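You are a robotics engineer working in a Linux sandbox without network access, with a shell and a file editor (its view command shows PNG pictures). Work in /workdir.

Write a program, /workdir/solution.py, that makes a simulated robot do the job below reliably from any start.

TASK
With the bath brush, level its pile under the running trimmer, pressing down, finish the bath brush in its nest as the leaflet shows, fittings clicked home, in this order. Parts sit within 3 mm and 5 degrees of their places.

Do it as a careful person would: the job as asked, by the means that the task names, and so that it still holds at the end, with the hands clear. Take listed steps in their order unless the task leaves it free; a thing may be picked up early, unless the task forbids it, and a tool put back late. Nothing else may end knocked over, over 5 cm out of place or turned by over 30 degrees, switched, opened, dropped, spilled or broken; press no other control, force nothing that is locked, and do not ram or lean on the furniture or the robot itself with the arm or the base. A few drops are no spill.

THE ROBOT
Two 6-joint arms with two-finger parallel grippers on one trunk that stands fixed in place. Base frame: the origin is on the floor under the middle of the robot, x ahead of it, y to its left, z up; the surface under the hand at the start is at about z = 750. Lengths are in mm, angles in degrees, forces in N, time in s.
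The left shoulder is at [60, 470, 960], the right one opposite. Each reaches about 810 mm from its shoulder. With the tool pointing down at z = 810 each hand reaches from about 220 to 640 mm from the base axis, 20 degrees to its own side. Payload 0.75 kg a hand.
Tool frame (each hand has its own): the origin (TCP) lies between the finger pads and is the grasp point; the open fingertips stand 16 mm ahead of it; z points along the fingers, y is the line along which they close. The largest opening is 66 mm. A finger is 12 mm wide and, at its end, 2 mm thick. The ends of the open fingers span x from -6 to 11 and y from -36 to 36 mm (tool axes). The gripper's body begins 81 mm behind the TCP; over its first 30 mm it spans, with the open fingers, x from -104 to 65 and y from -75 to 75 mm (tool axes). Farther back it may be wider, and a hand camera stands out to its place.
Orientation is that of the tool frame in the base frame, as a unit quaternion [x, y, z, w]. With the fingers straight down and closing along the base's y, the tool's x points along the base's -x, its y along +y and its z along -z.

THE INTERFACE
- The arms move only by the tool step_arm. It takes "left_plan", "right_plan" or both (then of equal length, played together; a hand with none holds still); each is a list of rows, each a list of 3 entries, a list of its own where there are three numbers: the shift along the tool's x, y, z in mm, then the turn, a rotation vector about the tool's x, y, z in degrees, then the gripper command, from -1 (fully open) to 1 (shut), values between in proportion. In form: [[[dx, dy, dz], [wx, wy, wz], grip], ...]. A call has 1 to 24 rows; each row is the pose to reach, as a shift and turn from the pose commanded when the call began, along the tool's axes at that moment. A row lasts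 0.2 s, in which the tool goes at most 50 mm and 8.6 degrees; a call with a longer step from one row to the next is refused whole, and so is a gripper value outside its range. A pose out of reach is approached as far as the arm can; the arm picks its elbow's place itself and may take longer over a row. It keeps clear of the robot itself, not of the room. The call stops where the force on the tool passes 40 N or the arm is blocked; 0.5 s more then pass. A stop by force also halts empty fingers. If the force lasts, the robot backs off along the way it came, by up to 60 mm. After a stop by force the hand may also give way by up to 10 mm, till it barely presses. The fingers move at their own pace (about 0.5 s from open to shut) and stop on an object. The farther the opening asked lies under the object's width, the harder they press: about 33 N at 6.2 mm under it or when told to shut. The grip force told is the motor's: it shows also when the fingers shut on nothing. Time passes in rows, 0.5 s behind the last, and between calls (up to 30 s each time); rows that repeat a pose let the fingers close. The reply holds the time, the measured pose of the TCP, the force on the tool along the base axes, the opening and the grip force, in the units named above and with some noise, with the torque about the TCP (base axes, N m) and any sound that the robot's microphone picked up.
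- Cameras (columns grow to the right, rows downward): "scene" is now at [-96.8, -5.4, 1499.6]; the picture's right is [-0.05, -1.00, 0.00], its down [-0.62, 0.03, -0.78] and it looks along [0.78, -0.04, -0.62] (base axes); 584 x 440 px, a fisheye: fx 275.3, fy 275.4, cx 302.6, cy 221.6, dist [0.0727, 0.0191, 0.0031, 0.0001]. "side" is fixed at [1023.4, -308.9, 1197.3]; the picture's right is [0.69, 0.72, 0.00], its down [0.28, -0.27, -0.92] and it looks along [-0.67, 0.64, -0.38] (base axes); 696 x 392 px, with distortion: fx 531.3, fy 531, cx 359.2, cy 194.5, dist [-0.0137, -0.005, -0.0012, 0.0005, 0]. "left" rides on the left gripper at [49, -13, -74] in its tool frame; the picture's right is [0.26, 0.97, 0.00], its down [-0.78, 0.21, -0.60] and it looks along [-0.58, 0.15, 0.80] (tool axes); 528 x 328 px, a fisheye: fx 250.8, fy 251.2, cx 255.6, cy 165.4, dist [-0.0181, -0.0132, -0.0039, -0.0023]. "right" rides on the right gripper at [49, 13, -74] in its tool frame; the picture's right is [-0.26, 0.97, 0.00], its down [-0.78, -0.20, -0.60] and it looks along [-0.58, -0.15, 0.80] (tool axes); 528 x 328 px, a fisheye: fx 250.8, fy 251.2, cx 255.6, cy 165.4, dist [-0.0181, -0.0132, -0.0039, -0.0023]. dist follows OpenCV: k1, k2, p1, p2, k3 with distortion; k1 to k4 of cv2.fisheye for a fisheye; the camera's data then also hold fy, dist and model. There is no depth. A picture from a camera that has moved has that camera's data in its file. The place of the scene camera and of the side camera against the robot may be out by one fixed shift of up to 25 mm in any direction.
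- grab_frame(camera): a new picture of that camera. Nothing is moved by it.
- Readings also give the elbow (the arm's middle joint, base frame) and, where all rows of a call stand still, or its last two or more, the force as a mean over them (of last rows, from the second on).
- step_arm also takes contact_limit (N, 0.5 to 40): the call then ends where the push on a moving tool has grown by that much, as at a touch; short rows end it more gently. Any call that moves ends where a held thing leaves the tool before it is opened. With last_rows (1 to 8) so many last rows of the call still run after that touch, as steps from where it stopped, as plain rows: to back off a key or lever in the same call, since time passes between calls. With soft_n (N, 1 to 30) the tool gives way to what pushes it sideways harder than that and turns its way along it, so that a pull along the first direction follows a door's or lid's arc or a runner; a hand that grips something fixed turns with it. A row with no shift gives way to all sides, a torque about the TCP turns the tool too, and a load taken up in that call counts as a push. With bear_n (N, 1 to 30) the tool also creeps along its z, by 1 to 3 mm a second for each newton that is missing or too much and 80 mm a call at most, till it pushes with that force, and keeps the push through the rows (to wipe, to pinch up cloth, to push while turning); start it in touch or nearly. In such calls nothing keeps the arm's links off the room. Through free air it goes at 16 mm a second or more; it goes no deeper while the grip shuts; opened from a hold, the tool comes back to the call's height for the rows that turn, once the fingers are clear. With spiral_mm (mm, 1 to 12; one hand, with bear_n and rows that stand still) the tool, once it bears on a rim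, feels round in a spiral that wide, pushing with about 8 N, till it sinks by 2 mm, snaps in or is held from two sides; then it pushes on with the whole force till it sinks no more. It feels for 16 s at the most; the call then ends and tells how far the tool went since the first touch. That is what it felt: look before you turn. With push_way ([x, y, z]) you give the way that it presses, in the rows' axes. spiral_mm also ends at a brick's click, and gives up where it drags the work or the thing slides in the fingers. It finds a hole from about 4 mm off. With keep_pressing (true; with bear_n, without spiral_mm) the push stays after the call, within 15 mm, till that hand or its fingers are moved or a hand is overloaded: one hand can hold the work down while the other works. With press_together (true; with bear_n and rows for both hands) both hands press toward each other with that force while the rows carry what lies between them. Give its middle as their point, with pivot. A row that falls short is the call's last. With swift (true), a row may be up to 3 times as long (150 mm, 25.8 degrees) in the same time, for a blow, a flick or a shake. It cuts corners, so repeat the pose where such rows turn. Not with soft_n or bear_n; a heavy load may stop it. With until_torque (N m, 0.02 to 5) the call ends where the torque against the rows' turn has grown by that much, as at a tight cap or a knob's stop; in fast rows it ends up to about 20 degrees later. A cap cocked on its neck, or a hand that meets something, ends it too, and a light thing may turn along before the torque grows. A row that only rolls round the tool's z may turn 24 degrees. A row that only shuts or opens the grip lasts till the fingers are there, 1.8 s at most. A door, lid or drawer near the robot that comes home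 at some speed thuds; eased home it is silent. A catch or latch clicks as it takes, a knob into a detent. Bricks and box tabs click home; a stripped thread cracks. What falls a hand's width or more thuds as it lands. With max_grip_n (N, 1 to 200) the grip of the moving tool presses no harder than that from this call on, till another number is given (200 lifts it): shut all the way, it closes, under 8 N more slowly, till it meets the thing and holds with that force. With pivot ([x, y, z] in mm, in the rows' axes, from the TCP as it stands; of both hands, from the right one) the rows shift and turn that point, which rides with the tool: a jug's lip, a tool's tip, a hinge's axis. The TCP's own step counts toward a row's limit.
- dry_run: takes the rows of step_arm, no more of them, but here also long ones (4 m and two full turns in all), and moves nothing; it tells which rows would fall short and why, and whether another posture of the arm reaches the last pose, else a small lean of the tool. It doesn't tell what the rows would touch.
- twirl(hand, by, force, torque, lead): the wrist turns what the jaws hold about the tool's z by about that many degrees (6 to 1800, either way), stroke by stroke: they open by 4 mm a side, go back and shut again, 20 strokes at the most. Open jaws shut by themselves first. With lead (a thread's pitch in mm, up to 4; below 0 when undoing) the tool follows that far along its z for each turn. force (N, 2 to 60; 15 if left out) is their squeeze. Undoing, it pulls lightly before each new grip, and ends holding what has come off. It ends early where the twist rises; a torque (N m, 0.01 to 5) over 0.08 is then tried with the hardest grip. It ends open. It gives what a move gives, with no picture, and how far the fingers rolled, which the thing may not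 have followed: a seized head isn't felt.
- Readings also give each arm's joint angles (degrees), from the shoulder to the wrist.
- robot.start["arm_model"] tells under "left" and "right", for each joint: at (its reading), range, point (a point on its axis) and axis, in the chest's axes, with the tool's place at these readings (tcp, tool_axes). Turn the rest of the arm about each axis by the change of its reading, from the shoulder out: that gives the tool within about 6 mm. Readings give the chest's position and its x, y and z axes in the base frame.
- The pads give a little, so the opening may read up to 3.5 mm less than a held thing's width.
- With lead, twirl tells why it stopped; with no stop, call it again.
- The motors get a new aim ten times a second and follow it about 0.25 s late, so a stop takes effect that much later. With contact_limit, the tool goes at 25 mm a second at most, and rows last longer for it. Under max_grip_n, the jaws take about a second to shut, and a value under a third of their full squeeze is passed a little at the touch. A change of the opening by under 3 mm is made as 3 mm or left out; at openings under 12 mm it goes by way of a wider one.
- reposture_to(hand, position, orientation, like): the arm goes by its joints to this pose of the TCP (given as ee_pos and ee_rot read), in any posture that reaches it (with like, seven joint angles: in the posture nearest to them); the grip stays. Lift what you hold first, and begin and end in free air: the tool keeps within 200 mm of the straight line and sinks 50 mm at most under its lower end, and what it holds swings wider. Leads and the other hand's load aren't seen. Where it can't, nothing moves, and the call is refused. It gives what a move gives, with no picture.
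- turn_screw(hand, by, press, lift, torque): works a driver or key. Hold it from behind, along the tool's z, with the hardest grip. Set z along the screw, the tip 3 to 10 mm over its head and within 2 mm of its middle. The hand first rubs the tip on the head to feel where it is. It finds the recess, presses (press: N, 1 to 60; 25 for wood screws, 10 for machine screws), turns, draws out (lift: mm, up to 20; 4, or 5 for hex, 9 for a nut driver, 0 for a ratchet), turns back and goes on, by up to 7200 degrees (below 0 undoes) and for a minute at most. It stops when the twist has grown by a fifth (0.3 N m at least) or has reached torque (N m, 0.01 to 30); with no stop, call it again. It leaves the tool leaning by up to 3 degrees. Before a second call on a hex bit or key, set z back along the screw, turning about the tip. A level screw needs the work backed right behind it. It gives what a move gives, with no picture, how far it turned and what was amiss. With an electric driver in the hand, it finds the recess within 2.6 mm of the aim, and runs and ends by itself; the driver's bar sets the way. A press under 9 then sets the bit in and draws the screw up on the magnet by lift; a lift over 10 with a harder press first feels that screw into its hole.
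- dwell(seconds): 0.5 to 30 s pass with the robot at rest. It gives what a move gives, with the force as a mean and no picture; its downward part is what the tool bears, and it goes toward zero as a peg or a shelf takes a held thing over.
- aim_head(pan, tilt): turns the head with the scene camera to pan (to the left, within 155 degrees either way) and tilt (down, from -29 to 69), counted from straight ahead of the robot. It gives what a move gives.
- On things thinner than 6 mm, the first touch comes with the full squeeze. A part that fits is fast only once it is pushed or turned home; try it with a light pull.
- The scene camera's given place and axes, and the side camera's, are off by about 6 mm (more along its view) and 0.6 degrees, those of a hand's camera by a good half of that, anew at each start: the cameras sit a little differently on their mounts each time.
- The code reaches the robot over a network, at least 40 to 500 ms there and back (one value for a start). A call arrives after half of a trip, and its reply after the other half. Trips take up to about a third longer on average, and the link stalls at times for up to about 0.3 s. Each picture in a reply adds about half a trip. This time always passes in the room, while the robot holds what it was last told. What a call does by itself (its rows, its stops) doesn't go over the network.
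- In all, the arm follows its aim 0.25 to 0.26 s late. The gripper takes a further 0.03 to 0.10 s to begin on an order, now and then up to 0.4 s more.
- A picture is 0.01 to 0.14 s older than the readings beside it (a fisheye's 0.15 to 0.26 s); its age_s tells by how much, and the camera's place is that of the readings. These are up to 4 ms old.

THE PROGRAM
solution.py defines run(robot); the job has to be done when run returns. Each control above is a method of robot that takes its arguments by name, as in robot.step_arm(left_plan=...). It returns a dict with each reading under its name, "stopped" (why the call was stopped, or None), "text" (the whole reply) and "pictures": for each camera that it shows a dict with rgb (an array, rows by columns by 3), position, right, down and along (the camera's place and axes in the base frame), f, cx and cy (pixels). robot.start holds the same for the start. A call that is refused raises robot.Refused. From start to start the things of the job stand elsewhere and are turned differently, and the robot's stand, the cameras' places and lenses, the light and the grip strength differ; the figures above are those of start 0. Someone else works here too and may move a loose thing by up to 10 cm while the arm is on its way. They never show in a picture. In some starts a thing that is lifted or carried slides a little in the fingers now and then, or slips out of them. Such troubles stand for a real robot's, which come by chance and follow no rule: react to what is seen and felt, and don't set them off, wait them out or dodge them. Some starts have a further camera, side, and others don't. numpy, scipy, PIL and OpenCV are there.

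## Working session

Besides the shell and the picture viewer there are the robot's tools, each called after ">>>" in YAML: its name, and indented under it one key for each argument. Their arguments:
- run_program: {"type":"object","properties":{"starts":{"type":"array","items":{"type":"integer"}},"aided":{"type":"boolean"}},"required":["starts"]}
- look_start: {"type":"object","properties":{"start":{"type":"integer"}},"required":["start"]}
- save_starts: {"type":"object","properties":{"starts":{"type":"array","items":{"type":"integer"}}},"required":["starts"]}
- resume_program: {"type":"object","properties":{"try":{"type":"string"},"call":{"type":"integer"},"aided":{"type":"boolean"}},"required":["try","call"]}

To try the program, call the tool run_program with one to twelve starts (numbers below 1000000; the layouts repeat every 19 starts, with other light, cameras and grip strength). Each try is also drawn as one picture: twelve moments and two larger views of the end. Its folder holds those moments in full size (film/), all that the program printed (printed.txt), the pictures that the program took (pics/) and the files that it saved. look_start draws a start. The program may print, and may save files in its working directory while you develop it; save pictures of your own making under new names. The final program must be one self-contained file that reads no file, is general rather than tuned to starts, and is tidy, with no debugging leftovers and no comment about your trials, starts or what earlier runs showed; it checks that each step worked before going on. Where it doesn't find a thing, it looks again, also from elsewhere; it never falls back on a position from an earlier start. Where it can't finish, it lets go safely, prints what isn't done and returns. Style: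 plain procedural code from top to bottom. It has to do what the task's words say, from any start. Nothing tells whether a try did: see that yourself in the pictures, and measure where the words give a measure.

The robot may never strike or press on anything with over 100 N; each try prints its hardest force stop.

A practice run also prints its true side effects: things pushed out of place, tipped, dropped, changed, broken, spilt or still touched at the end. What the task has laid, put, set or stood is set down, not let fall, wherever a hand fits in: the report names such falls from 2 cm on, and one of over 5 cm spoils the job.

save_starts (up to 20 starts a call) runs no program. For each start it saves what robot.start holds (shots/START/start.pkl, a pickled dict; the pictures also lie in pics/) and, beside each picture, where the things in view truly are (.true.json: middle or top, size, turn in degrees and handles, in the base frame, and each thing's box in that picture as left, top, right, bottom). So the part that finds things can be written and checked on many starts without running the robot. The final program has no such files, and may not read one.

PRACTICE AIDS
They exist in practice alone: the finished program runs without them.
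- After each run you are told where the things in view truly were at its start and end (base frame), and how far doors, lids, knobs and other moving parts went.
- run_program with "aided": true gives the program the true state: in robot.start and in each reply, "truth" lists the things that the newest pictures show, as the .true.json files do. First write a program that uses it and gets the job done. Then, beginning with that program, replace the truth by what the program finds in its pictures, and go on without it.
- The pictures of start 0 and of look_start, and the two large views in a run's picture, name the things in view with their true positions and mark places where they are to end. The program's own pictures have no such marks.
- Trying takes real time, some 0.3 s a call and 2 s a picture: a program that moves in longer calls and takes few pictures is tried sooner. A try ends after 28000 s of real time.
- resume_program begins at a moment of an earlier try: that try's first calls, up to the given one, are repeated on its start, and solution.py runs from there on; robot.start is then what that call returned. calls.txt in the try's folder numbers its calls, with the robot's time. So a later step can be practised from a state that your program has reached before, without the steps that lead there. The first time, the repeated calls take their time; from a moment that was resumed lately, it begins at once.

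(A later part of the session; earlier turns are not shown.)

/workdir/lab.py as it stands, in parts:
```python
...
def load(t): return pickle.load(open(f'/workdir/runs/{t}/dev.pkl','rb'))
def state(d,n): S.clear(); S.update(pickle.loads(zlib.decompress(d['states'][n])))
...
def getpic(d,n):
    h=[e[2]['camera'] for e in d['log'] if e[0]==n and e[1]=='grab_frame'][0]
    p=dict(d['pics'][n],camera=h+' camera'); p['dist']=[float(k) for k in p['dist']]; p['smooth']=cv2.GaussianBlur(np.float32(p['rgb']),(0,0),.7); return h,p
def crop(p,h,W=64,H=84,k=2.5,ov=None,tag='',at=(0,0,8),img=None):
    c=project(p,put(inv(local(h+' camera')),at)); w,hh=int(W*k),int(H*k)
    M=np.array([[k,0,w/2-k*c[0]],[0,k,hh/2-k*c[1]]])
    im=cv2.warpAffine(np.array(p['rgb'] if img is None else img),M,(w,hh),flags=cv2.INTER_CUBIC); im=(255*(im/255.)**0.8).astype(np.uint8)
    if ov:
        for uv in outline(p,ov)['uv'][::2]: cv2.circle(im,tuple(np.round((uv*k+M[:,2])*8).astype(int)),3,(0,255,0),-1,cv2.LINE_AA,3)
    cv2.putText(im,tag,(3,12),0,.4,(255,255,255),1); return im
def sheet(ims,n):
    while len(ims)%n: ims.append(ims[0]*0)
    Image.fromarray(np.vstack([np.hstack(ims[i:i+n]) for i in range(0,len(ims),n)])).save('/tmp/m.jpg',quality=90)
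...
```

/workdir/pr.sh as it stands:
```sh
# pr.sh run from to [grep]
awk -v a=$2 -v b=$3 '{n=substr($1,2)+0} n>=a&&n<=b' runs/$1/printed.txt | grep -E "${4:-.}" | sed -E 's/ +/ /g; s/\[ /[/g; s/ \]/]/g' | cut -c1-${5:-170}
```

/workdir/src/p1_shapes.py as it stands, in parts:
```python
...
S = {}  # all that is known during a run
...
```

```bash
cd /workdir && bash pr.sh 065_start315 233 357 "choose|take |  at |> (sink|drop|rock)|RAISED" 110 | sed -E 's/ [0-9]+s\]/]/' | head -48
```

```text
[233] > choose rivet 1 left tilt 8 [55. 52. 56. -5. 61. 10.] [47. 23. 110. 0. 36. -17.] cost 25
[240] > take left rivet 1 in hand [1. 0.6 22.5 0.7 -7.9 29.8] w 10.8 
[244] at [0.4 0.8 35.3 0.6 -0.9 0.1] 
[246] at [0.1 1.3 28.3 -0.3 0.3 0.1] 
[247] > drop_in rivet 1 in by 1.0 [1.8 0. 21.8 0.2 -0.1 -0.1] [-1 0 7] 
[248] at [0.9 1.2 21.5 -0.2 0.3 0.] 
[250] at [2.2 1.5 35.8 0.8 -0.7 0.] 
[252] at [-2.1 2.9 29.7 17.3 10.3 0.1] 
[253] > rock_in rivet 1 [1. 0. 0. 0.] in by 6.2 [-0.8 -1.4 16.6 -0.4 0.3 -0.2] [1 -2 2] 
[254] at [-0.6 0.4 16.6 -0.5 -0.4 -0.4] 
[257] at [1.7 2.2 11.4 -0.1 1.7 0.2] 
[259] at [2.5 2.3 11.2 -0.1 2. 0.1] 
[261] at [4.2 2.6 10.8 -1.2 -0.6 -0.1] 
[261] > sink rivet 1 in by 12.0 [4.2 2.6 10.8 -1.2 -0.6 -0.1] [4 -3 4] 
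[263] at [4.2 0.7 36.7 -6.2 4.2 -0.9] 
[265] at [1.7 0.6 26.9 -0.8 0.4 -0.1] 
[267] at [0.9 1.2 26.6 -0.1 0.1 -0.1] 
[268] > drop_in rivet 1 in by 0.9 [1.9 1.4 21.9 0.5 -0.6 0.3] [-1 2 8] 
[269] at [0.6 1.7 22.1 -1.8 2.3 0.5] 
[271] at [2.1 2. 35.2 -0.7 0.9 0.6] 
[273] at [1.9 0.1 30. -17. -10.7 0.6] 
[274] > rock_in rivet 1 [1. 1. 0. 0.] in by 1.3 [-1.9 1.4 21.5 0.1 0. 0.] [-1 2 8] 
[275] at [-2.5 2.5 21.5 -3. 2.2 -0.4] 
[277] at [-2.1 2.2 33.9 -3.7 2. -0.5] 
[279] at [0.9 2.6 27.9 -0.2 0.1 0.3] 
[281] at [0.6 2.2 27.1 -0.4 0.2 0.2] 
[282] > drop_in rivet 1 in by 0.9 [0.9 2.7 21.9 0.8 0.1 0.1] [0 1 8] 
[283] at [-0.1 3.1 21.6 -0.6 2.3 0.3] 
[285] at [0.6 4.7 35.4 1.1 0.4 0.1] 
[287] at [-2.2 1.2 30.2 -9.7 17.4 0.5] 
[288] > rock_in rivet 1 [1. 1. 0. 1.] in by 6.7 [-2.6 -2.8 16.1 -0.4 0.5 -0.5] [2 -4 2] 
[289] at [-1.8 -1.3 17.1 -2.5 4.1 0.3] 
[292] at [0. 1.9 10.4 -1.1 7.9 1.1] 
[295] at [4.4 5.9 9.3 2.7 -2.7 -2.2] 
[298] at [2.2 4.7 9.3 3.2 0.3 0.2] 
[298] > sink rivet 1 in by 13.5 [2.2 4.7 9.3 3.2 0.3 0.2] [0 3 0] 
[300] at [0.9 5.5 36.2 1.8 0.9 -2.4] 
[302] at [1.8 -0.5 27.3 -0.2 -0.6 0.3] 
[303] > drop_in rivet 1 in by 3.9 [0.6 0.6 18.9 -0.2 -0.6 0.4] [2 -1 3] 
[304] at [0.2 1.2 19.7 -1.2 1. 0.7] 
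[307] at [2.3 2.6 11.2 -0.3 1.4 1.1] 
[310] at [4.6 1.4 9.9 -1. 0.4 -1.3] 
[313] at [4.4 1.6 9.5 -0.2 0.2 -0.6] 
[313] > sink rivet 1 in by 13.3 [4.4 1.6 9.5 -0.2 0.2 -0.6] [4 -4 -1] 
[315] at [4.5 -0.1 36.3 -1.5 1.2 -1.3] 
[317] at [-2.3 3.2 31.2 -8.5 16. -0.9] 
[319] > rock_in rivet 1 [1. 1. 0. 2.] in by 7.0 [-4.6 -3.1 15.8 -0.9 0.5 0.2] [0 -2 3] 
[321] at [-4.8 -0.9 18.3 1.7 2.9 5.6] 
```

```bash
cd /workdir && cat > cr.py <<'E'
exec(open('lab.py').read())
t=sys.argv[1]; d=load(t); ims=[]
W=int(os.environ.get('W',110)); H=int(os.environ.get('H',130)); k=float(os.environ.get('K',2.6))
for n in map(int,sys.argv[2:]):
    state(d,n); h,p=getpic(d,n); ims.append(crop(p,h,W,H,k,ov=[x for x in S['shown'] if x not in('trimmer','leaflet')],tag=str(n),at=(0,0,18)))
sheet(ims,int(os.environ.get('N',4)))
E
python cr.py 065_start315 233 246 254 257 261 295 307 313
```

```text
(no output)
```

View /tmp/m.jpg

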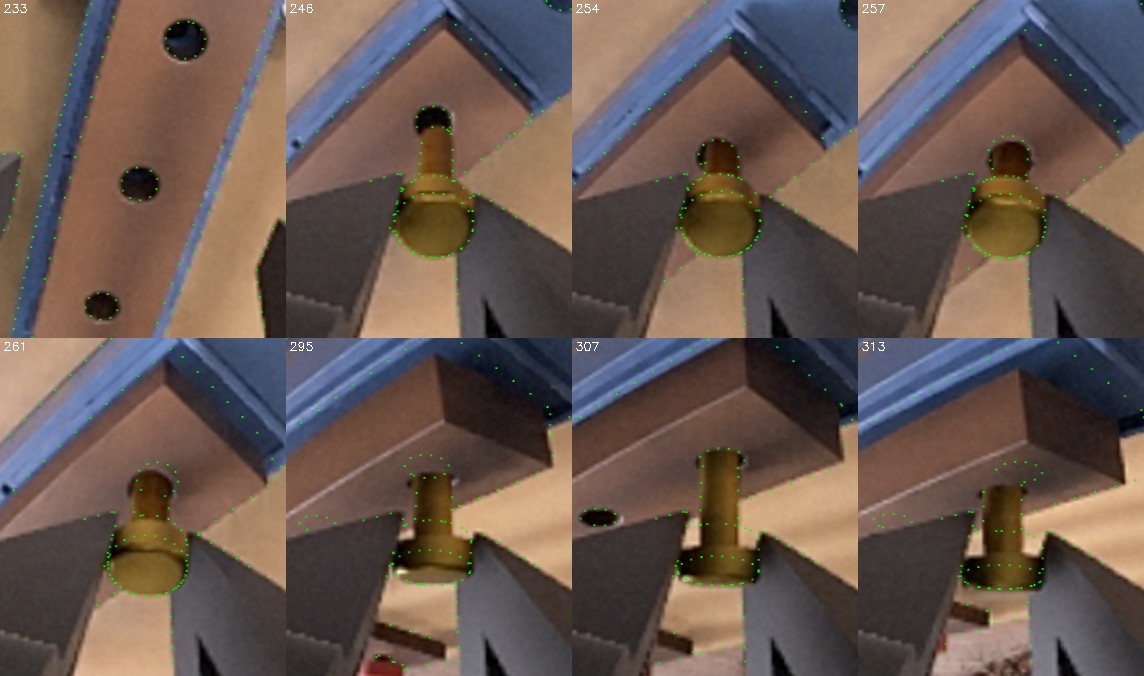

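```bash
cd /workdir && g(){ bash pr.sh $1 $2 $3 "choose|take |  at |> (sink|drop|rock|click|push)|RAISED|TEXT" 110 | sed -E 's/ [0-9]+s\]/]/' | awk '/ at \[/{printf "%s ",$0; next}{print}'; }; n=$(grep -m1 "choose eyelet" runs/065_start307/printed.txt | cut -c2-4); g 065_start307 $n 460 | cut -c1-330| head -14; echo; n=$(grep -m1 "choose loop" runs/065_start304/printed.txt | cut -c2-4); g 065_start304 $n $((n+42)) | cut -c1-330
```

```text
[391] > push_home pad True [-0.4 0.4 0.6 0.2 0.5 -0.5] 
[391] > choose eyelet right tilt 8 [46. 43. 74. 5. 56. -4.] [63. 50. 60. 7. 62. -16.] cost 21
[400] > take right eyelet in hand [0. -0.1 15.8 9.6 -1.3 164.5] w 16.7 
[404] at [0.7 -4.3 29. -0.2 -0.2 -0.2]  [406] at [3.5 3.3 24.5 19.6 -5.7 0.2]  [407] > rock_in eyelet [0. 1. 0. 0.] in by 1.2 [-0.9 0.7 16.1 -0.1 0.3 -0.] [0 3 8] 
[408] at [1.1 -0.1 16.5 -0.8 -3.7 0.]  [410] at [2.7 -0.6 31.3 -1.3 -4.8 0.2]  [412] at [-0.4 -2.6 25.7 -19.8 5.3 -0.]  [413] > rock_in eyelet [1. 1. 0. 0.] in by 0.9 [-0.3 2.2 16.4 0.2 0.3 -0.2] [5 7 7] 
[414] at [0.7 1.3 16.5 -0.1 -3.1 -0.6]  [416] at [1.7 0.5 32.5 -0.5 -3.9 -0.5]  [418] at [2.1 2.6 24.3 19.5 -5.8 0.3]  [419] > rock_in eyelet [1. 2. 0. 0.] in by 1.3 [-1.2 -0.6 16. -0.1 0.3 0.2] [0 4 9] 
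[420] at [0.3 0.3 16.1 -1. -3.6 0.7]  [422] at [-0.7 0.8 15.1 -2. -9.9 -0.]  [424] at [0. 1.3 15.2 -1.3 -7.2 -0.3]  [427] at [-1.5 1.8 13.8 -0.3 -2. 0.2]  [427] > sink eyelet in by 3.5 [-1.5 1.8 13.8 -0.3 -2. 0.2] [-6 -7 8] 
[429] at [-0.4 2.2 28.8 -0.6 -2.4 0.9]  [431] at [1.8 -1.4 23.8 -6.2 -19.6 0.2]  [432] > rock_in eyelet [1. 2. 0. 1.] in by 2.6 [0.2 -0.2 14.7 0.8 -2.4 0.5] [0 1 6] 
[433] at [1.5 -0.7 14.4 0.8 -1.9 0.6]  [435] at [-1.4 2.3 14. 0.6 -1.6 -0.1]  [438] at [-0.6 2.4 15.4 1. -2. -0.6]  [446] at [-0.6 2.6 8.1 -3.7 -0.4 6.5]  [446] > sink eyelet in by 9.2 [-0.6 2.6 8.1 -3.7 -0.4 6.5] [-5 -6 6] 
[450] at [3.8 3.4 28.7 -2.4 -2.8 4.1]  [452] at [-0. 1.2 25. -18.6 6. -0.8]  [453] > rock_in eyelet [2. 2. 0. 1.] in by 8.5 [3.8 1.5 8.8 1.1 -2.6 -0.9] [2 -1 4] 
[454] at [5.9 2.2 7.9 1.5 -2.7 -1.1]  [456] at [0.6 4. 8.5 2.5 -3.2 -1.8]  [459] at [0. 5.2 8.8 3.5 -4.6 -3.8]  [459] > sink RAISED Trouble('the right arm cannot reach')
[459] > fit_part RAISED Trouble('the right arm cannot reach')

[395] > push_home eyelet True [-0.9 -0.6 1.7 0.5 1. 0.2] 
[395] > choose loop left tilt 32 [42. 61. 44. 31. 56. -58.] [54. 47. 71. -14. 89. 151.] cost 97
[409] > take left loop in hand [-0.6 0.1 19.2 -45. -2.3 -173.] w 3.4 
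[416] at [6.7 -0.7 24.9 0.3 -0.4 -0.4]  [418] at [4.4 0.2 26.1 20.5 -1.9 -0.4]  [419] > rock_in loop [0. 1. 0. 0.] in by 1.5 [5.8 -6.7 12.5 -0.5 -0.5 -0.2] [-8 4 7] 
[422] at [5.7 -3. 12.1 -0.6 -0.3 0.2]  [427] at [7.7 -3.9 18.5 -0.3 -2. -0.7]  [429] at [6. -2.3 18. 0.2 -0.7 -0.6]  [430] > drop_in loop in by 2.8 [3.8 -1.7 11.2 0.5 0.1 -0.6] [-7 6 4] 
[431] at [4.2 -0.9 10.9 0.3 -0.1 -0.3]  [434] at [4.2 -0.6 5.4 0.2 -0.1 0.1]  [436] at [4.3 0.2 5.3 0.3 -0.2 -0.3]  
```

```bash
cd /workdir && cat src/p1.py src/p3.py
```

```text
cat: src/p1.py: No such file or directory
cat: src/p3.py: No such file or directory
```

```bash
cd /workdir && ls src; cat src/p4.py src/p5.py
```

```text
dev.py
p1_shapes.py
p2_see.py
p3_move.py
p4_start.py
p5_job.py
p6_run.pycat: src/p4.py: No such file or directory
cat: src/p5.py: No such file or directory
```

```bash
cd /workdir && cat src/p1_shapes.py src/p3_move.py | head -c 29500
```

```text
"""Level the pile of a bath brush under the trimmer, then finish the brush in its nest.

Wire models of the things are fitted to the edges in the pictures. One Kalman filter holds
their poses together with the errors of the arms and cameras. The arms are moved by their
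joints, with sag, friction and the wanted push added to each command.
Lengths are in mm, angles in degrees and forces in N; a pose is a 4 x 4 matrix.
"""
from contextlib import suppress

import cv2
import numpy as np
from numpy.linalg import inv, norm
from scipy.spatial import ConvexHull
from scipy.spatial.transform import Rotation as Rot

RAD = np.pi / 180
HANDS = ('left', 'right')
SIDE = {'left': -1.0, 'right': 1.0}
BENCH_Z, BOARD_Z, TRIMMER_Z = 750.0, 766.0, 990.0
S = {}  # all that is known during a run


class Trouble(Exception):
    """A step cannot be done."""


class Lost(Trouble):
    """A part is not where it should be."""


# ---------------------------------------------------------------- poses

def frame(p=(0, 0, 0), R=np.eye(3)):
    p = np.asarray(p, float)
    T = np.zeros(np.broadcast_shapes(p.shape[:-1], R.shape[:-2]) + (4, 4))
    T[..., :3, :3], T[..., :3, 3], T[..., 3, 3] = R, p, 1
    return T


def turn(axes, *angles):
    angles = np.stack(np.broadcast_arrays(*angles), -1).astype(float)
    R = Rot.from_euler(axes, angles.reshape(-1, len(axes)), degrees=True).as_matrix()
    return frame(R=R.reshape(angles.shape[:-1] + (3, 3)))


def flat(x=0.0, y=0.0, z=0.0, yaw=0.0):
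    return frame(np.stack(np.broadcast_arrays(x, y, z), -1)) @ turn('Z', yaw)


def up(dz):
    return flat(z=dz)


def nudge(d):
    return frame(d[:3], Rot.from_rotvec(d[3:] * RAD).as_matrix())


def gap(T):
    return np.r_[T[:3, 3], Rot.from_matrix(T[:3, :3]).as_rotvec() / RAD]


def put(T, P):
    return np.asarray(P, float) @ T[:3, :3].T + T[:3, 3]


def heading(v):
    return np.arctan2(v[1], v[0]) / RAD


def lean(T):
    return np.arccos(np.clip(T[..., 2, 2], -1, 1)) / RAD


def grid(*values):
    return [a.ravel() for a in np.meshgrid(*values)]


def lacking(*amounts):
    return (np.maximum(amounts, 0) ** 2).sum(0)


def adjoint(T):
    """Takes a small motion in the axes of T to the axes that T is given in."""
    A = np.zeros((6, 6))
    A[:3, :3] = A[3:, 3:] = T[:3, :3]
    A[:3, 3:] = np.cross(T[:3, 3], T[:3, :3].T).T * RAD
    return A


# ---------------------------------------------------------------- shapes

def ring(r, z, x=0.0, y=0.0, n=32):
    a = np.arange(n) * 2 * np.pi / n
    return np.c_[x + r * np.cos(a), y + r * np.sin(a), np.full(n, float(z))]


def rect(x0, x1, y0, y1, z):
    return np.array([[x0, y0, z], [x1, y0, z], [x1, y1, z], [x0, y1, z]], float)


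def solid(tone, *points):
    """A convex body. Its outline is sought in that tone; with no tone it only hides others."""
    v = np.vstack(points).astype(float)
    hull = ConvexHull(v)
    edges, faces = [], []
    for f, (corners, neighbours) in enumerate(zip(hull.simplices, hull.neighbors)):
        for k, g in enumerate(neighbours):
            if g > f and hull.equations[f, :3] @ hull.equations[g, :3] < 0.99999:
                edges.append(np.delete(corners, k))
                faces.append(hull.equations[[f, g]])
    planes = np.unique(hull.equations.round(4), axis=0)
    return dict(tone=tone, v=v, e=np.array(edges), faces=np.array(faces), planes=planes)


def box(tone, x0, x1, y0, y1, z0, z1):
    return solid(tone, rect(x0, x1, y0, y1, z0), rect(x0, x1, y0, y1, z1))


def post(tone, r, z0, z1, x=0.0, y=0.0, n=32):
    return solid(tone, ring(r, z0, x, y, n), ring(r, z1, x, y, n))


def mark(tone, v, closed=True):
    """A line or the rim of a hole on a face."""
    i = np.arange(len(v) if closed else len(v) - 1)
    return dict(tone=tone, v=v, e=np.c_[i, (i + 1) % len(v)])


def finger(side):
    """A finger, from the middle of its tip's inner edge."""
    tip = [[5.05, 0, 0], [-5.05, 0, 0], [5.05, 1, 0], [-5.05, 1, 0],
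           [8.12, 1.62, -15], [8.12, 7.32, -15], [-10.27, 1.39, -15], [-10.27, 5.2, -15]]
    blade = [[8.5, 1.2, -14.6], [8.5, 7.7, -14.6], [-10.7, 1, -14.6], [-10.7, 5.6, -14.6],
             [15.5, 5.5, -50.8], [15.5, 22.4, -50.8], [-28.7, 6.3, -67.8], [-28.7, 20, -67.8]]
    knuckle = [ring(8.6, y, 14.7, -66.8, 12)[:, [0, 2, 1]] for y in (5, 26)]
    knuckle.append([[13.7, 4, -47], [13.7, 20, -47], [-10, 4, -52], [-30.4, 5, -66], [-30.4, 26, -66]])
    mirror = np.array([1, side, 1])
    return [solid('dark', mirror * tip), solid(None, mirror * blade), solid(None, mirror * np.vstack(knuckle)),
            box(None, -21, 17, 5 * side, 26 * side, -97, -67)]


NEST = flat(-165.1, -54.8)
PINS = put(NEST, [(x, side * y, 0) for x, y in ((-33.8, 33.7), (33.8, 33.7), (165.6, 22.6)) for side in (-1, 1)])
HANDLE_TOP, TRAY_TOP = 18.0, 8.0
PAD_X, GRIP_X, RIVET_PITCH, EYELET_X = 64.0, 124.3, 27.5, 181.6
TABLE = np.array([[-231.8, -107, 0], [-245.8, 35.5, 0], [-135.6, 132.2, 0], [146, 133.7, 0], [143, -83, 0]])
TOMMY_BAR = np.array([[-169, 127, 57], [-180, 192, 57], [-131, 192, 57], [-131, 127, 57]])
CARD = np.array([[0, -208, 4], [0, 208, 4], [151, 208, 264], [151, -208, 264]])

# Where the parts are first looked for, in the axes of the board.
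LAID_OUT = {'brush': (-164.5, 52.4), 'grip': (144.8, -54.8), 'rivet 1': (95, 15), 'rivet 2': (145, 15),
            'rivet 3': (195, 15), 'pad': (95, 70), 'eyelet': (145, 70), 'loop': (195, 70)}
FITTINGS = list(LAID_OUT)[2:]

# What the things look like. The origin of a loose part is the middle of its foot (the brush:
# of its head), that of the board lies in its top, that of the trimmer on its table under the drum.
LOOKS = {
    'finger -': finger(-1),
    'finger +': finger(1),
    'board': [box('wood', -229, 229, -109, 109, -16, 0), box('dark', 74.7, 214.5, -4.8, 89.9, 0, TRAY_TOP),
              mark('line', put(NEST, ring(41.7, 0.4, n=64))),
              mark('line', put(NEST, rect(38, 194.6, -16.7, 16.7, 0.4)), closed=False)]
             + [post('grey', 3.6, 0, 7, x, y) for x, y, _ in PINS]
             + [mark('dark', ring(r, TRAY_TOP, *LAID_OUT[name])) for name, r in zip(FITTINGS, (3, 3, 3, 3.8, 5.5))],
    'brush': [box('blue', 38, 195.1, -16.7, 16.7, 0, HANDLE_TOP), post('blue', 41.6, 0, 18),
              solid(None, ring(38, 16), ring(47, 46)),
              mark('dark', ring(3.8, HANDLE_TOP, PAD_X)), mark('dark', ring(5.45, HANDLE_TOP, EYELET_X))]
             + [mark('dark', ring(3.0, HANDLE_TOP, GRIP_X + k * RIVET_PITCH)) for k in (-1, 0, 1)],
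    'grip': [box('brown', -41.6, 41.6, -12, 12, 0, 11)]
            + [mark('dark', ring(3.25, 11, k * RIVET_PITCH)) for k in (-1, 0, 1)],
    'rivet': [post('brass', 5.7, 22.8, 27.6), post('brass', 2.75, 0, 22.8), mark('brass', ring(5.7, 27.6))],
    'pad': [post('red', 9.7, 11.7, 19.5), post('red', 3.5, 0, 11.7)],
    'eyelet': [post('any', 9, 17.3, 22.4), post('steel', 5.3, 0, 17.3),
               mark('dark', ring(3.1, 22.4)), mark('grey', ring(9.05, 22.4))],
    'loop': [solid('light', *[ring(8.8 + 2.2 * np.cos(a), 2.2 * np.sin(a), 0, 24.5)[:, [0, 2, 1]]
                              for a in np.linspace(-np.pi / 2, np.pi / 2, 7)]),
             post('light', 5.85, 14, 16), post('light', 3, 0, 14)],
    'trimmer': [solid('any', TABLE, TABLE - (0, 0, 5)),
                solid('dark', *[ring(20, y, 0, 54)[:, [0, 2, 1]] for y in (-66, 66)]),
                box('dark', -34, 25, -84, 84, 76, 104.5), box('light', -65.8, 23, -105, 88, 104.5, 111.7),
                box('any', -131.7, 130, 126.2, 203, 27.8, 85), post('red', 10.6, -185, 146.5, -109.5, 177.3),
                box('green', -128.8, 130, 145.5, 212.5, 146.5, 167.7), post('green', 36, -186, -6, -28.7, 4),
                post('green', 90, 20.7, 153, -12.4, 318.3), post('dark', 84.6, -120, 20.7, -12.4, 318.3),
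                solid('green', *[ring(r, z, 9.3, 177.8) for r, z in ((62, 237), (66, 243), (62, 249))]),
                solid('dark', *[ring(15.3, x, 13.6, 218)[:, [2, 0, 1]] for x in (159, 167)]),
                post(None, 44, -240, -56, -285, 132.5)],
    'leaflet': [solid('light', CARD, CARD + (2, 0, -1))],
}

# What the arms have to keep clear of. The stacks of brushes stand at the trimmer's foot.
BULK = {
    'room': [box(None, -900, 2000, -2000, 2000, 0, BENCH_Z), box(None, -400, 175, -700, 700, 0, 836),
             box(None, -200, -20, -90, 90, 0, 1600)]
            + [post(None, 85, 0, 1000, 60, y, 8) for y in (-470, 470)],
    'board': [box(None, -230, 230, -110, 110, -40, 0), box(None, 75, 215, -5, 90, -20, TRAY_TOP)]
             + [post(None, 4, -20, 7, x, y, 8) for x, y, _ in PINS],
    'leaflet': [solid(None, CARD + (0, 0, 4), CARD + (3, 0, 4), CARD * (1.15, 1, 0))],
    'trimmer': [solid(None, TABLE, TABLE - (0, 0, 12)), box(None, -66, 30, -110, 130, 80, 115),
                box(None, -131, 130, 126, 205, 28, 250), solid(None, TOMMY_BAR, TOMMY_BAR + (0, 0, 10)),
                post(None, 13, -240, 28, -105, 176, 8), post(None, 98, -240, 160, -12, 318, 8),
                post(None, 48, -240, -56, -285, 132.5, 8), post(None, 48, -240, -104, -289, 318, 8),
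                post(None, 48, -240, -194, -335, 8, 8), box(None, -235, 200, -420, 420, -240, -150)],
    'brush': [post(None, 48, 0, 46, n=8), box(None, 0, 196, -17, 17, 0, HANDLE_TOP)],
    'grip': [box(None, -42, 42, -12, 12, 0, 11)],
    'rivet': [post(None, 6, 0, 28, n=8)],
    'pad': [post(None, 10, 0, 20, n=8)],
    'eyelet': [post(None, 9, 0, 23, n=8)],
    'loop': [box(None, -11, 11, -5, 5, 0, 36)],
}


def kind(name):
    return name[-8:] if 'finger' in name else name.split()[0]


# ---------------------------------------------------------------- the arms

UPPER, FORE, WRIST, KINK = 305.85, 300.0, 199.7, 11.23
LOW = np.array([-170, -95, 19, -80, -60, -165.0])
HIGH = np.array([170, 70, 160, 80, 122, 165.0])
STIFF = np.array([43, 265, 227, 10.6, 37, 10.4]) * 1000 * RAD  # N mm for each degree off the command
STICK = np.array([0.31, 0.5, 0.46, 0.14, 0.11, 0.3])  # degrees that friction holds a joint back
TIPS = np.array([4.7, 0, 13.6])  # from the TCP to the middle of the fingertips, the origin of a hand


def arm(h, q):
    """The tool in the axes of the shoulder, for one set of joint angles or many."""
    q, s = np.moveaxis(q, -1, 0), SIDE[h]
    return (turn('ZY', s * q[0], q[1] + KINK) @ up(UPPER) @ turn('Y', q[2] - KINK) @ up(FORE)
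            @ turn('ZYZ', s * q[3], q[4], s * q[5]) @ up(WRIST))


def jacobian(h, q):
    return np.array([gap(T) for T in inv(arm(h, q)) @ arm(h, q + np.eye(6) / 100)]).T * 100


def misreading(h):
    return S['x'][S['nodes'][h + ' joints']['at']]


def hand_at(h, q):
    """Where the hand truly is when its joints read q."""
    return world(h + ' shoulder') @ arm(h, q + misreading(h)) @ between(h + ' joints', h)


def posture(h, T):
    """The joint angles that bring the tool to T, in the axes of the shoulder, or near it."""
    x, y, z = np.moveaxis(T[..., :3, 3] - WRIST * T[..., :3, 2], -1, 0)
    stretched = (UPPER + FORE) * np.cos((LOW[2] + misreading(h)[2] - KINK) * RAD / 2)
    d = np.clip(np.sqrt(x * x + y * y + z * z), 10, stretched)
    waist, slope = heading((x, y)), heading((z, np.hypot(x, y)))
    u = np.arccos((UPPER ** 2 + d * d - FORE ** 2) / (2 * UPPER * d)) / RAD
    f = np.arccos((FORE ** 2 + d * d - UPPER ** 2) / (2 * FORE * d)) / RAD
    M, s = inv(turn('ZY', waist, slope + f)) @ T, SIDE[h]
    # A nearly straight wrist does not swing sideways; the waist makes up for that.
    a, b = M[..., 0, 2], M[..., 1, 2]
    roll = heading((a * a + 0.03 * np.exp(-25 * (a * a + b * b)), a * b))
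    M = turn('Z', -roll) @ M
    waist = waist + heading((norm(T[..., :2, 3], axis=-1), WRIST * M[..., 1, 2]))
    q = [s * waist, slope - u - KINK, u + f + KINK, s * roll,
         heading((M[..., 2, 2], M[..., 0, 2])), s * heading((M[..., 1, 1], M[..., 1, 0]))]
    return np.stack(q, -1)


def joints_for(h, T):
    """What the joints have to read for the hand to be truly at T (one pose or many)."""
    T = inv(world(h + ' shoulder')) @ T @ between(h, h + ' joints')
    T[..., 3] += (T - arm(h, posture(h, T)))[..., 3]
    return posture(h, T) - misreading(h)


def strain(q):
    """By how many degrees the joints lie outside their working range."""
    return (np.maximum(LOW - q, 0) + np.maximum(q - HIGH, 0)).sum(-1)


def shortfall(h, q, T):
    """By how much the joint angles q miss the pose T or their working range."""
    return strain(q) + norm((hand_at(h, q) - T)[..., :3, :] * (20, 20, 20, 1), axis=(-2, -1))


def give(h, q, force, point=TIPS):
    """How far the joints yield to a force (room axes) at a point of the tool."""
    f = arm(h, q + misreading(h))[:3, :3].T @ force
    return np.r_[f / RAD, np.cross(point, f)] @ jacobian(h, q + misreading(h)) / STIFF


def sag(h, q):
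    """How far the joints yield to the weight of the arm and its load."""
    upper, fore = np.sin((q[1] + KINK) * RAD), np.sin((q[1] + q[2]) * RAD)
    own = np.array([0, 0.85 * upper + 0.25 * fore, 0.3 * fore, 0, 0, 0]) + give(h, q, (0, 0, -3), (-15, 0, -90))
    if held(h) == 'brush':
        return own + give(h, q, (0, 0, -1.2), put(between(h + ' joints', 'brush'), (55, 0, 10)))
    return own


def command(h, q, way=0, force=(0, 0, 0)):
    """The command under which the joints, moving that way, come to read q and the fingertips push with a force."""
    bent = sag(h, q)
    friction = np.maximum(STICK, bent * (0, 0.65, 0, 0, 0, 0))
    return q - bent - S['lag'][h] + friction * way + give(h, q, force)


def note_pose(h, T, q):
    """Take over a reading of the tool's pose; it is finer than the joints' own readings q."""
    J, w = jacobian(h, q), np.array([1, 1, 1, 0.3, 0.3, 0.3])
    miss = gap(inv(S['nodes'][h + ' shoulder']['T'] @ arm(h, q)) @ T)
    q = q + np.linalg.solve(J.T * w @ J + 0.02 * np.eye(6), J.T * w @ miss)
    keep = np.exp(-norm(q - S['q'].get(h, q)) / 60 - 0.01)
    doubt(h, np.sqrt(1 - keep ** 2) * np.array([1, 1, 1, 0.25, 0.25, 0.25]), keep)
    S['q'][h] = q


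def listen(reply):
    heard = reply['text'].partition('heard')[2].partition('\n')[0]
    S['clicked'] |= 'snap' in heard or 'click' in heard


def note(reply):
    S['reply'] = reply
    listen(reply)
    for h in HANDS:
        T = frame(reply[h + '_ee_pos'], Rot.from_quat(reply[h + '_ee_rot']).as_matrix())
        note_pose(h, T, np.delete(reply[h + '_joint angles'], 2))
        for sign, side in (('-', -1), ('+', 1)):
            place(f'{h} finger {sign}', h, flat(y=side * width(h) / 2), (0.1, 0.4, 0.1, 0.2, 0.1, 0.1))


def width(h):
    return S['reply'][h + '_width']


def held(h):
    return next((name for name in LAID_OUT if S['nodes'].get(name, {}).get('parent') == h), None)


def cut(h, a, b):
    """The way from one joint command to another, in steps that fit into a row."""
    step = gap(inv(arm(h, a)) @ arm(h, b))
    cuts = int(max(norm(step[:3]) / 48, norm(step[3:]) / 8.3, abs(b - a).max() / 12))
    stops = np.linspace(a, b, cuts + 2)
    return [q for leg in zip(stops, stops[1:]) for q in cut(h, *leg)] if cuts else [b]


def play(h, commands):
    """Send joint commands, one for each row. False if the arm was stopped."""
    aims = [S['aim'][h]]
    for q in commands:
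        aims += cut(h, aims[-1], q)
    for i in range(0, len(aims) - 1, 24):
        poses = arm(h, np.array(aims[i:i + 25]))
        rows = [[d[:3].tolist(), d[3:].tolist(), S['grip'][h]] for d in map(gap, inv(poses[0]) @ poses[1:])]
        note(S['robot'].step_arm(**{h + '_plan': rows}))
        if S['reply']['stopped'] or 'out of reach' in S['reply']['text']:
            S['aim'][h] = S['q'][h]
            S['adrift'].add(h)
            return False
    S['aim'][h] = aims[-1]
    return True


def anchor(h):
    """Rows count from the last command, which a stop changes: set it anew, in free air."""
    if h in S['adrift']:
        S['adrift'].remove(h)
        S['aim'][h] = command(h, S['q'][h])
        T = S['nodes'][h + ' shoulder']['T'] @ arm(h, S['aim'][h])
        note(S['robot'].reposture_to(hand=h, position=T[:3, 3].tolist(), like=list(S['reply'][h + '_joint angles']),
                                     orientation=Rot.from_matrix(T[:3, :3]).as_quat().tolist()))


def paced(h, path, speed):
    """A joint path cut into rows that start and end softly; speed is a share of the fastest."""
    T = arm(h, path)
    turned = Rot.from_matrix((inv(T[:-1]) @ T[1:])[:, :3, :3]).magnitude() / RAD
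    step = np.max([norm(np.diff(T[:, :3, 3], axis=0), axis=1) / 42, turned / 7.5,
                   abs(np.diff(path, axis=0)).max(1) / 9], axis=0)
    done = np.r_[0, np.cumsum(step / speed + 1e-6)]
    pace = np.ones(1) if done[-1] < 0.5 else np.r_[0.5, np.ones(int(done[-1] - 0.25)), 0.55, 0.2]
    at = np.cumsum(pace) / pace.sum() * done[-1]
    return np.stack([np.interp(at, done, joint) for joint in path.T], 1)


def follow(h, rows, forces):
    """Make the joints read these rows, while the fingertips push with these forces (room axes)."""
    last, way, commands = S['q'][h], np.zeros(6), []
    for q, force in zip(rows, forces):
        pull = q + give(h, q, force)
        moved = abs(pull - last) > 0.05
        way, last = np.where(moved, np.sign(pull - last), way), np.where(moved, pull, last)
        commands.append(command(h, q, way, force))
    return play(h, commands + commands[-1:])


def drive(h, path, speed=1.0, push=(0, 0, 0), learn=0.0):
    """Go along a joint path. In free air, the share learn of the miss goes to correct later commands."""
    rows = paced(h, np.vstack([S['q'][h], path]), speed)
    S['lag'][h] *= np.exp(-abs(rows[-1] - S['q'][h]) / 150)
    free = follow(h, rows, [push] * len(rows))
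    if free:
        S['lag'][h] += learn * np.clip(S['q'][h] - rows[-1], -0.8, 0.8)
    return free


def through(h, poses):
    """The joint path through poses that lie close together."""
    path = joints_for(h, poses)
    jump = abs(np.diff(path, axis=0, prepend=[S['q'][h]])).max()
    if jump > 90 or shortfall(h, path, poses).max() > strain(S['q'][h]) + 20:
        raise Trouble(f'the {h} arm cannot reach')
    return path


def line(h, *poses):
    """The joint path that takes the hand straight from pose to pose."""
    legs = zip((world(h),) + poses, poses)
    return through(h, np.array([a @ nudge(gap(inv(a) @ b) * t) for a, b in legs for t in np.linspace(0.1, 1, 10)]))


def settle(h, T, within, tries=3):
    """Correct the hand till it stands at T."""
    for _ in range(tries):
        path = line(h, T)
        miss = gap(inv(hand_at(h, path[-1])) @ world(h))
        if norm(miss * (1, 1, 1, 0.4, 0.4, 0.6)) < within or not drive(h, path, 0.3, learn=0.15):
            break


def lift(h, by):
    drive(h, line(h, up(by) @ world(h)), 0.1 if held(h) else 0.4)
    anchor(h)


def jaws(h, opening):
    """Open or shut the fingers, with no push left on the arm."""
    S['grip'][h] = float(np.clip(1 - opening / 33, -1, 1))
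    play(h, [command(h, S['q'][h])] * 3)


# ---------------------------------------------------------------- keeping clear

FINGER_BALLS = np.array([[2.5, 1, -3, 3], [-2.5, 1, -3, 3], [4, 3, -13, 4], [-5, 3, -13, 4], [5, 7, -25, 6],
                         [-8, 6, -25, 6], [6, 11, -39, 8], [-11, 9, -39, 8], [8, 15, -56, 12], [-15, 13, -56, 11],
                         [11, 15, -70, 13], [-17, 15, -70, 13], [-2, 15, -87, 20]])
BODY_BALLS = np.array([[-4, y, -110, 23] for y in (-58, -30, 0, 30, 58)] + [[-6, 0, z, 30] for z in (-143, -178)]
                      + [[-87, 0, -117, 31], [-54, 0, -138, 22], [-19, -66, -104, 11], [-19, 66, -104, 11]], float)
PART_BALLS = {'brush': [[x, y, z, 14] for z in (14, 33) for x, y, _ in ring(31, 0, n=8)]
                       + [[x, y, 9, 9] for x in range(57, 196, 26) for y in (-8, 8)],
              'grip': [[x, y, 5.5, 5.5] for x in (-36, 0, 36) for y in (-7, 7)]}


def obstacles(without=None, above=0):
    """The faces of all bulk in the room that reaches above a level, ten for each body."""
    bodies = []
    for name in ['room'] + S['shown']:
        if name != without and not any(rides_on(name, h) for h in HANDS):
            T = world(name)
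            bodies += [np.resize(part['planes'], (10, 4)) @ inv(T) for part in BULK[kind(name)]
                       if put(T, part['v'])[:, 2].max() > above]
    return np.float32(bodies).transpose(1, 0, 2)


def hand_balls(h, opening, name=None, T=None):
    """Balls (x, y, z, radius) that fill the hand, and the part that it holds at T."""
    one = FINGER_BALLS + (0, opening / 2, 0, 0)
    balls = [BODY_BALLS, one, one * (1, -1, 1, 1), [[47, 14 * SIDE[h], -97, 14]]]
    if name:
        part = np.array(PART_BALLS.get(name, [[0, 0, 4, 4]]), float)
        balls.append(np.c_[put(T, part[:, :3]), part[:, 3]])
    return np.vstack(balls)


def room_round(T, balls, faces):
    """The least room round the balls, for each of many poses."""
    P = np.float32((T @ np.c_[balls[:, :3], np.ones(len(balls))].T).transpose(1, 0, 2).reshape(4, -1))
    outside = faces[0] @ P
    for face in faces[1:]:
        np.maximum(outside, face @ P, out=outside)
    return (outside.min(0).reshape(len(T), -1) - balls[:, 3]).min(1)


def clearance(h, q, balls, faces):
    """The least room round the hand and the forearm, for each of many sets of joint angles."""
    waist, shoulder, elbow = (q + misreading(h)).T[:3]
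    forearm = (world(h + ' shoulder') @ turn('ZY', SIDE[h] * waist, shoulder + KINK) @ up(UPPER)
               @ turn('Y', elbow - KINK))
    along = np.array([[0, y, z, 21 if z else 32] for z in range(0, 301, 30) for y in (-14, 14)])
    return np.minimum(room_round(hand_at(h, q), balls, faces), room_round(forearm, along, faces))


def route(h, start, goal):
    """A joint path, bent as far as is needed to keep clear of the room."""
    name, t = held(h), np.linspace(0, 1, 25)
    opening = max(width(h), 33 * (1 - S['grip'][h]))
    balls, faces = hand_balls(h, opening, name, name and local(name)), obstacles()
    straight = np.linspace(start, goal, len(t))
    waves = np.sin(np.pi * np.outer(t, (1, 2, 3))) / (1, 2, 3)
    ends = clearance(h, straight[[0, -1]], balls, faces)
    climb = min(150, norm(goal - start))
    wanted = np.minimum(25, np.minimum(ends[0] + climb * t, ends[1] + climb * (1 - t)) - 2)
    bends = np.zeros((1, 3, 6))
    for k in range(20):
        paths = straight + waves @ bends
        short = np.maximum(wanted - clearance(h, paths.reshape(-1, 6), balls, faces).reshape(-1, len(t)), 0)
        cost = norm(np.diff(paths, axis=1), axis=2).sum(1) + (short ** 2).sum(1) / 3 + 10 * strain(paths).sum(1)
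        cost += norm(np.diff(arm(h, paths)[..., :3, 3], axis=1), axis=2).sum(1) / 3
        order = np.argsort(cost)[:5]
        if short[order[0]].max() < 5 and (k == 0 or k > 4):
            break
        fresh = S['rng'].normal(size=(45, 3, 6)) * (1, 1, 1, 0, 1, 0.5) * (2 + climb / 12) * 0.88 ** k
        bends = np.vstack([bends[order], S['rng'].choice(bends[order], 45) + fresh])
    if (wanted - short[order[0]]).min() < min(3, ends.min() - 5):
        raise Trouble(f'no free way for the {h} arm')
    return paths[order[0]]


def travel(h, T, speed=1.0):
    """Go to a pose through free air."""
    goal = joints_for(h, T)
    if shortfall(h, goal, T) > 20:
        raise Trouble(f'the {h} arm cannot reach')
    for _ in range(3):
        anchor(h)
        if drive(h, route(h, S['q'][h], goal), speed, learn=0.15):
            return
        if 'out of reach' not in S['reply']['text']:
            break
    raise Trouble(f'the {h} arm was stopped on its way')
```

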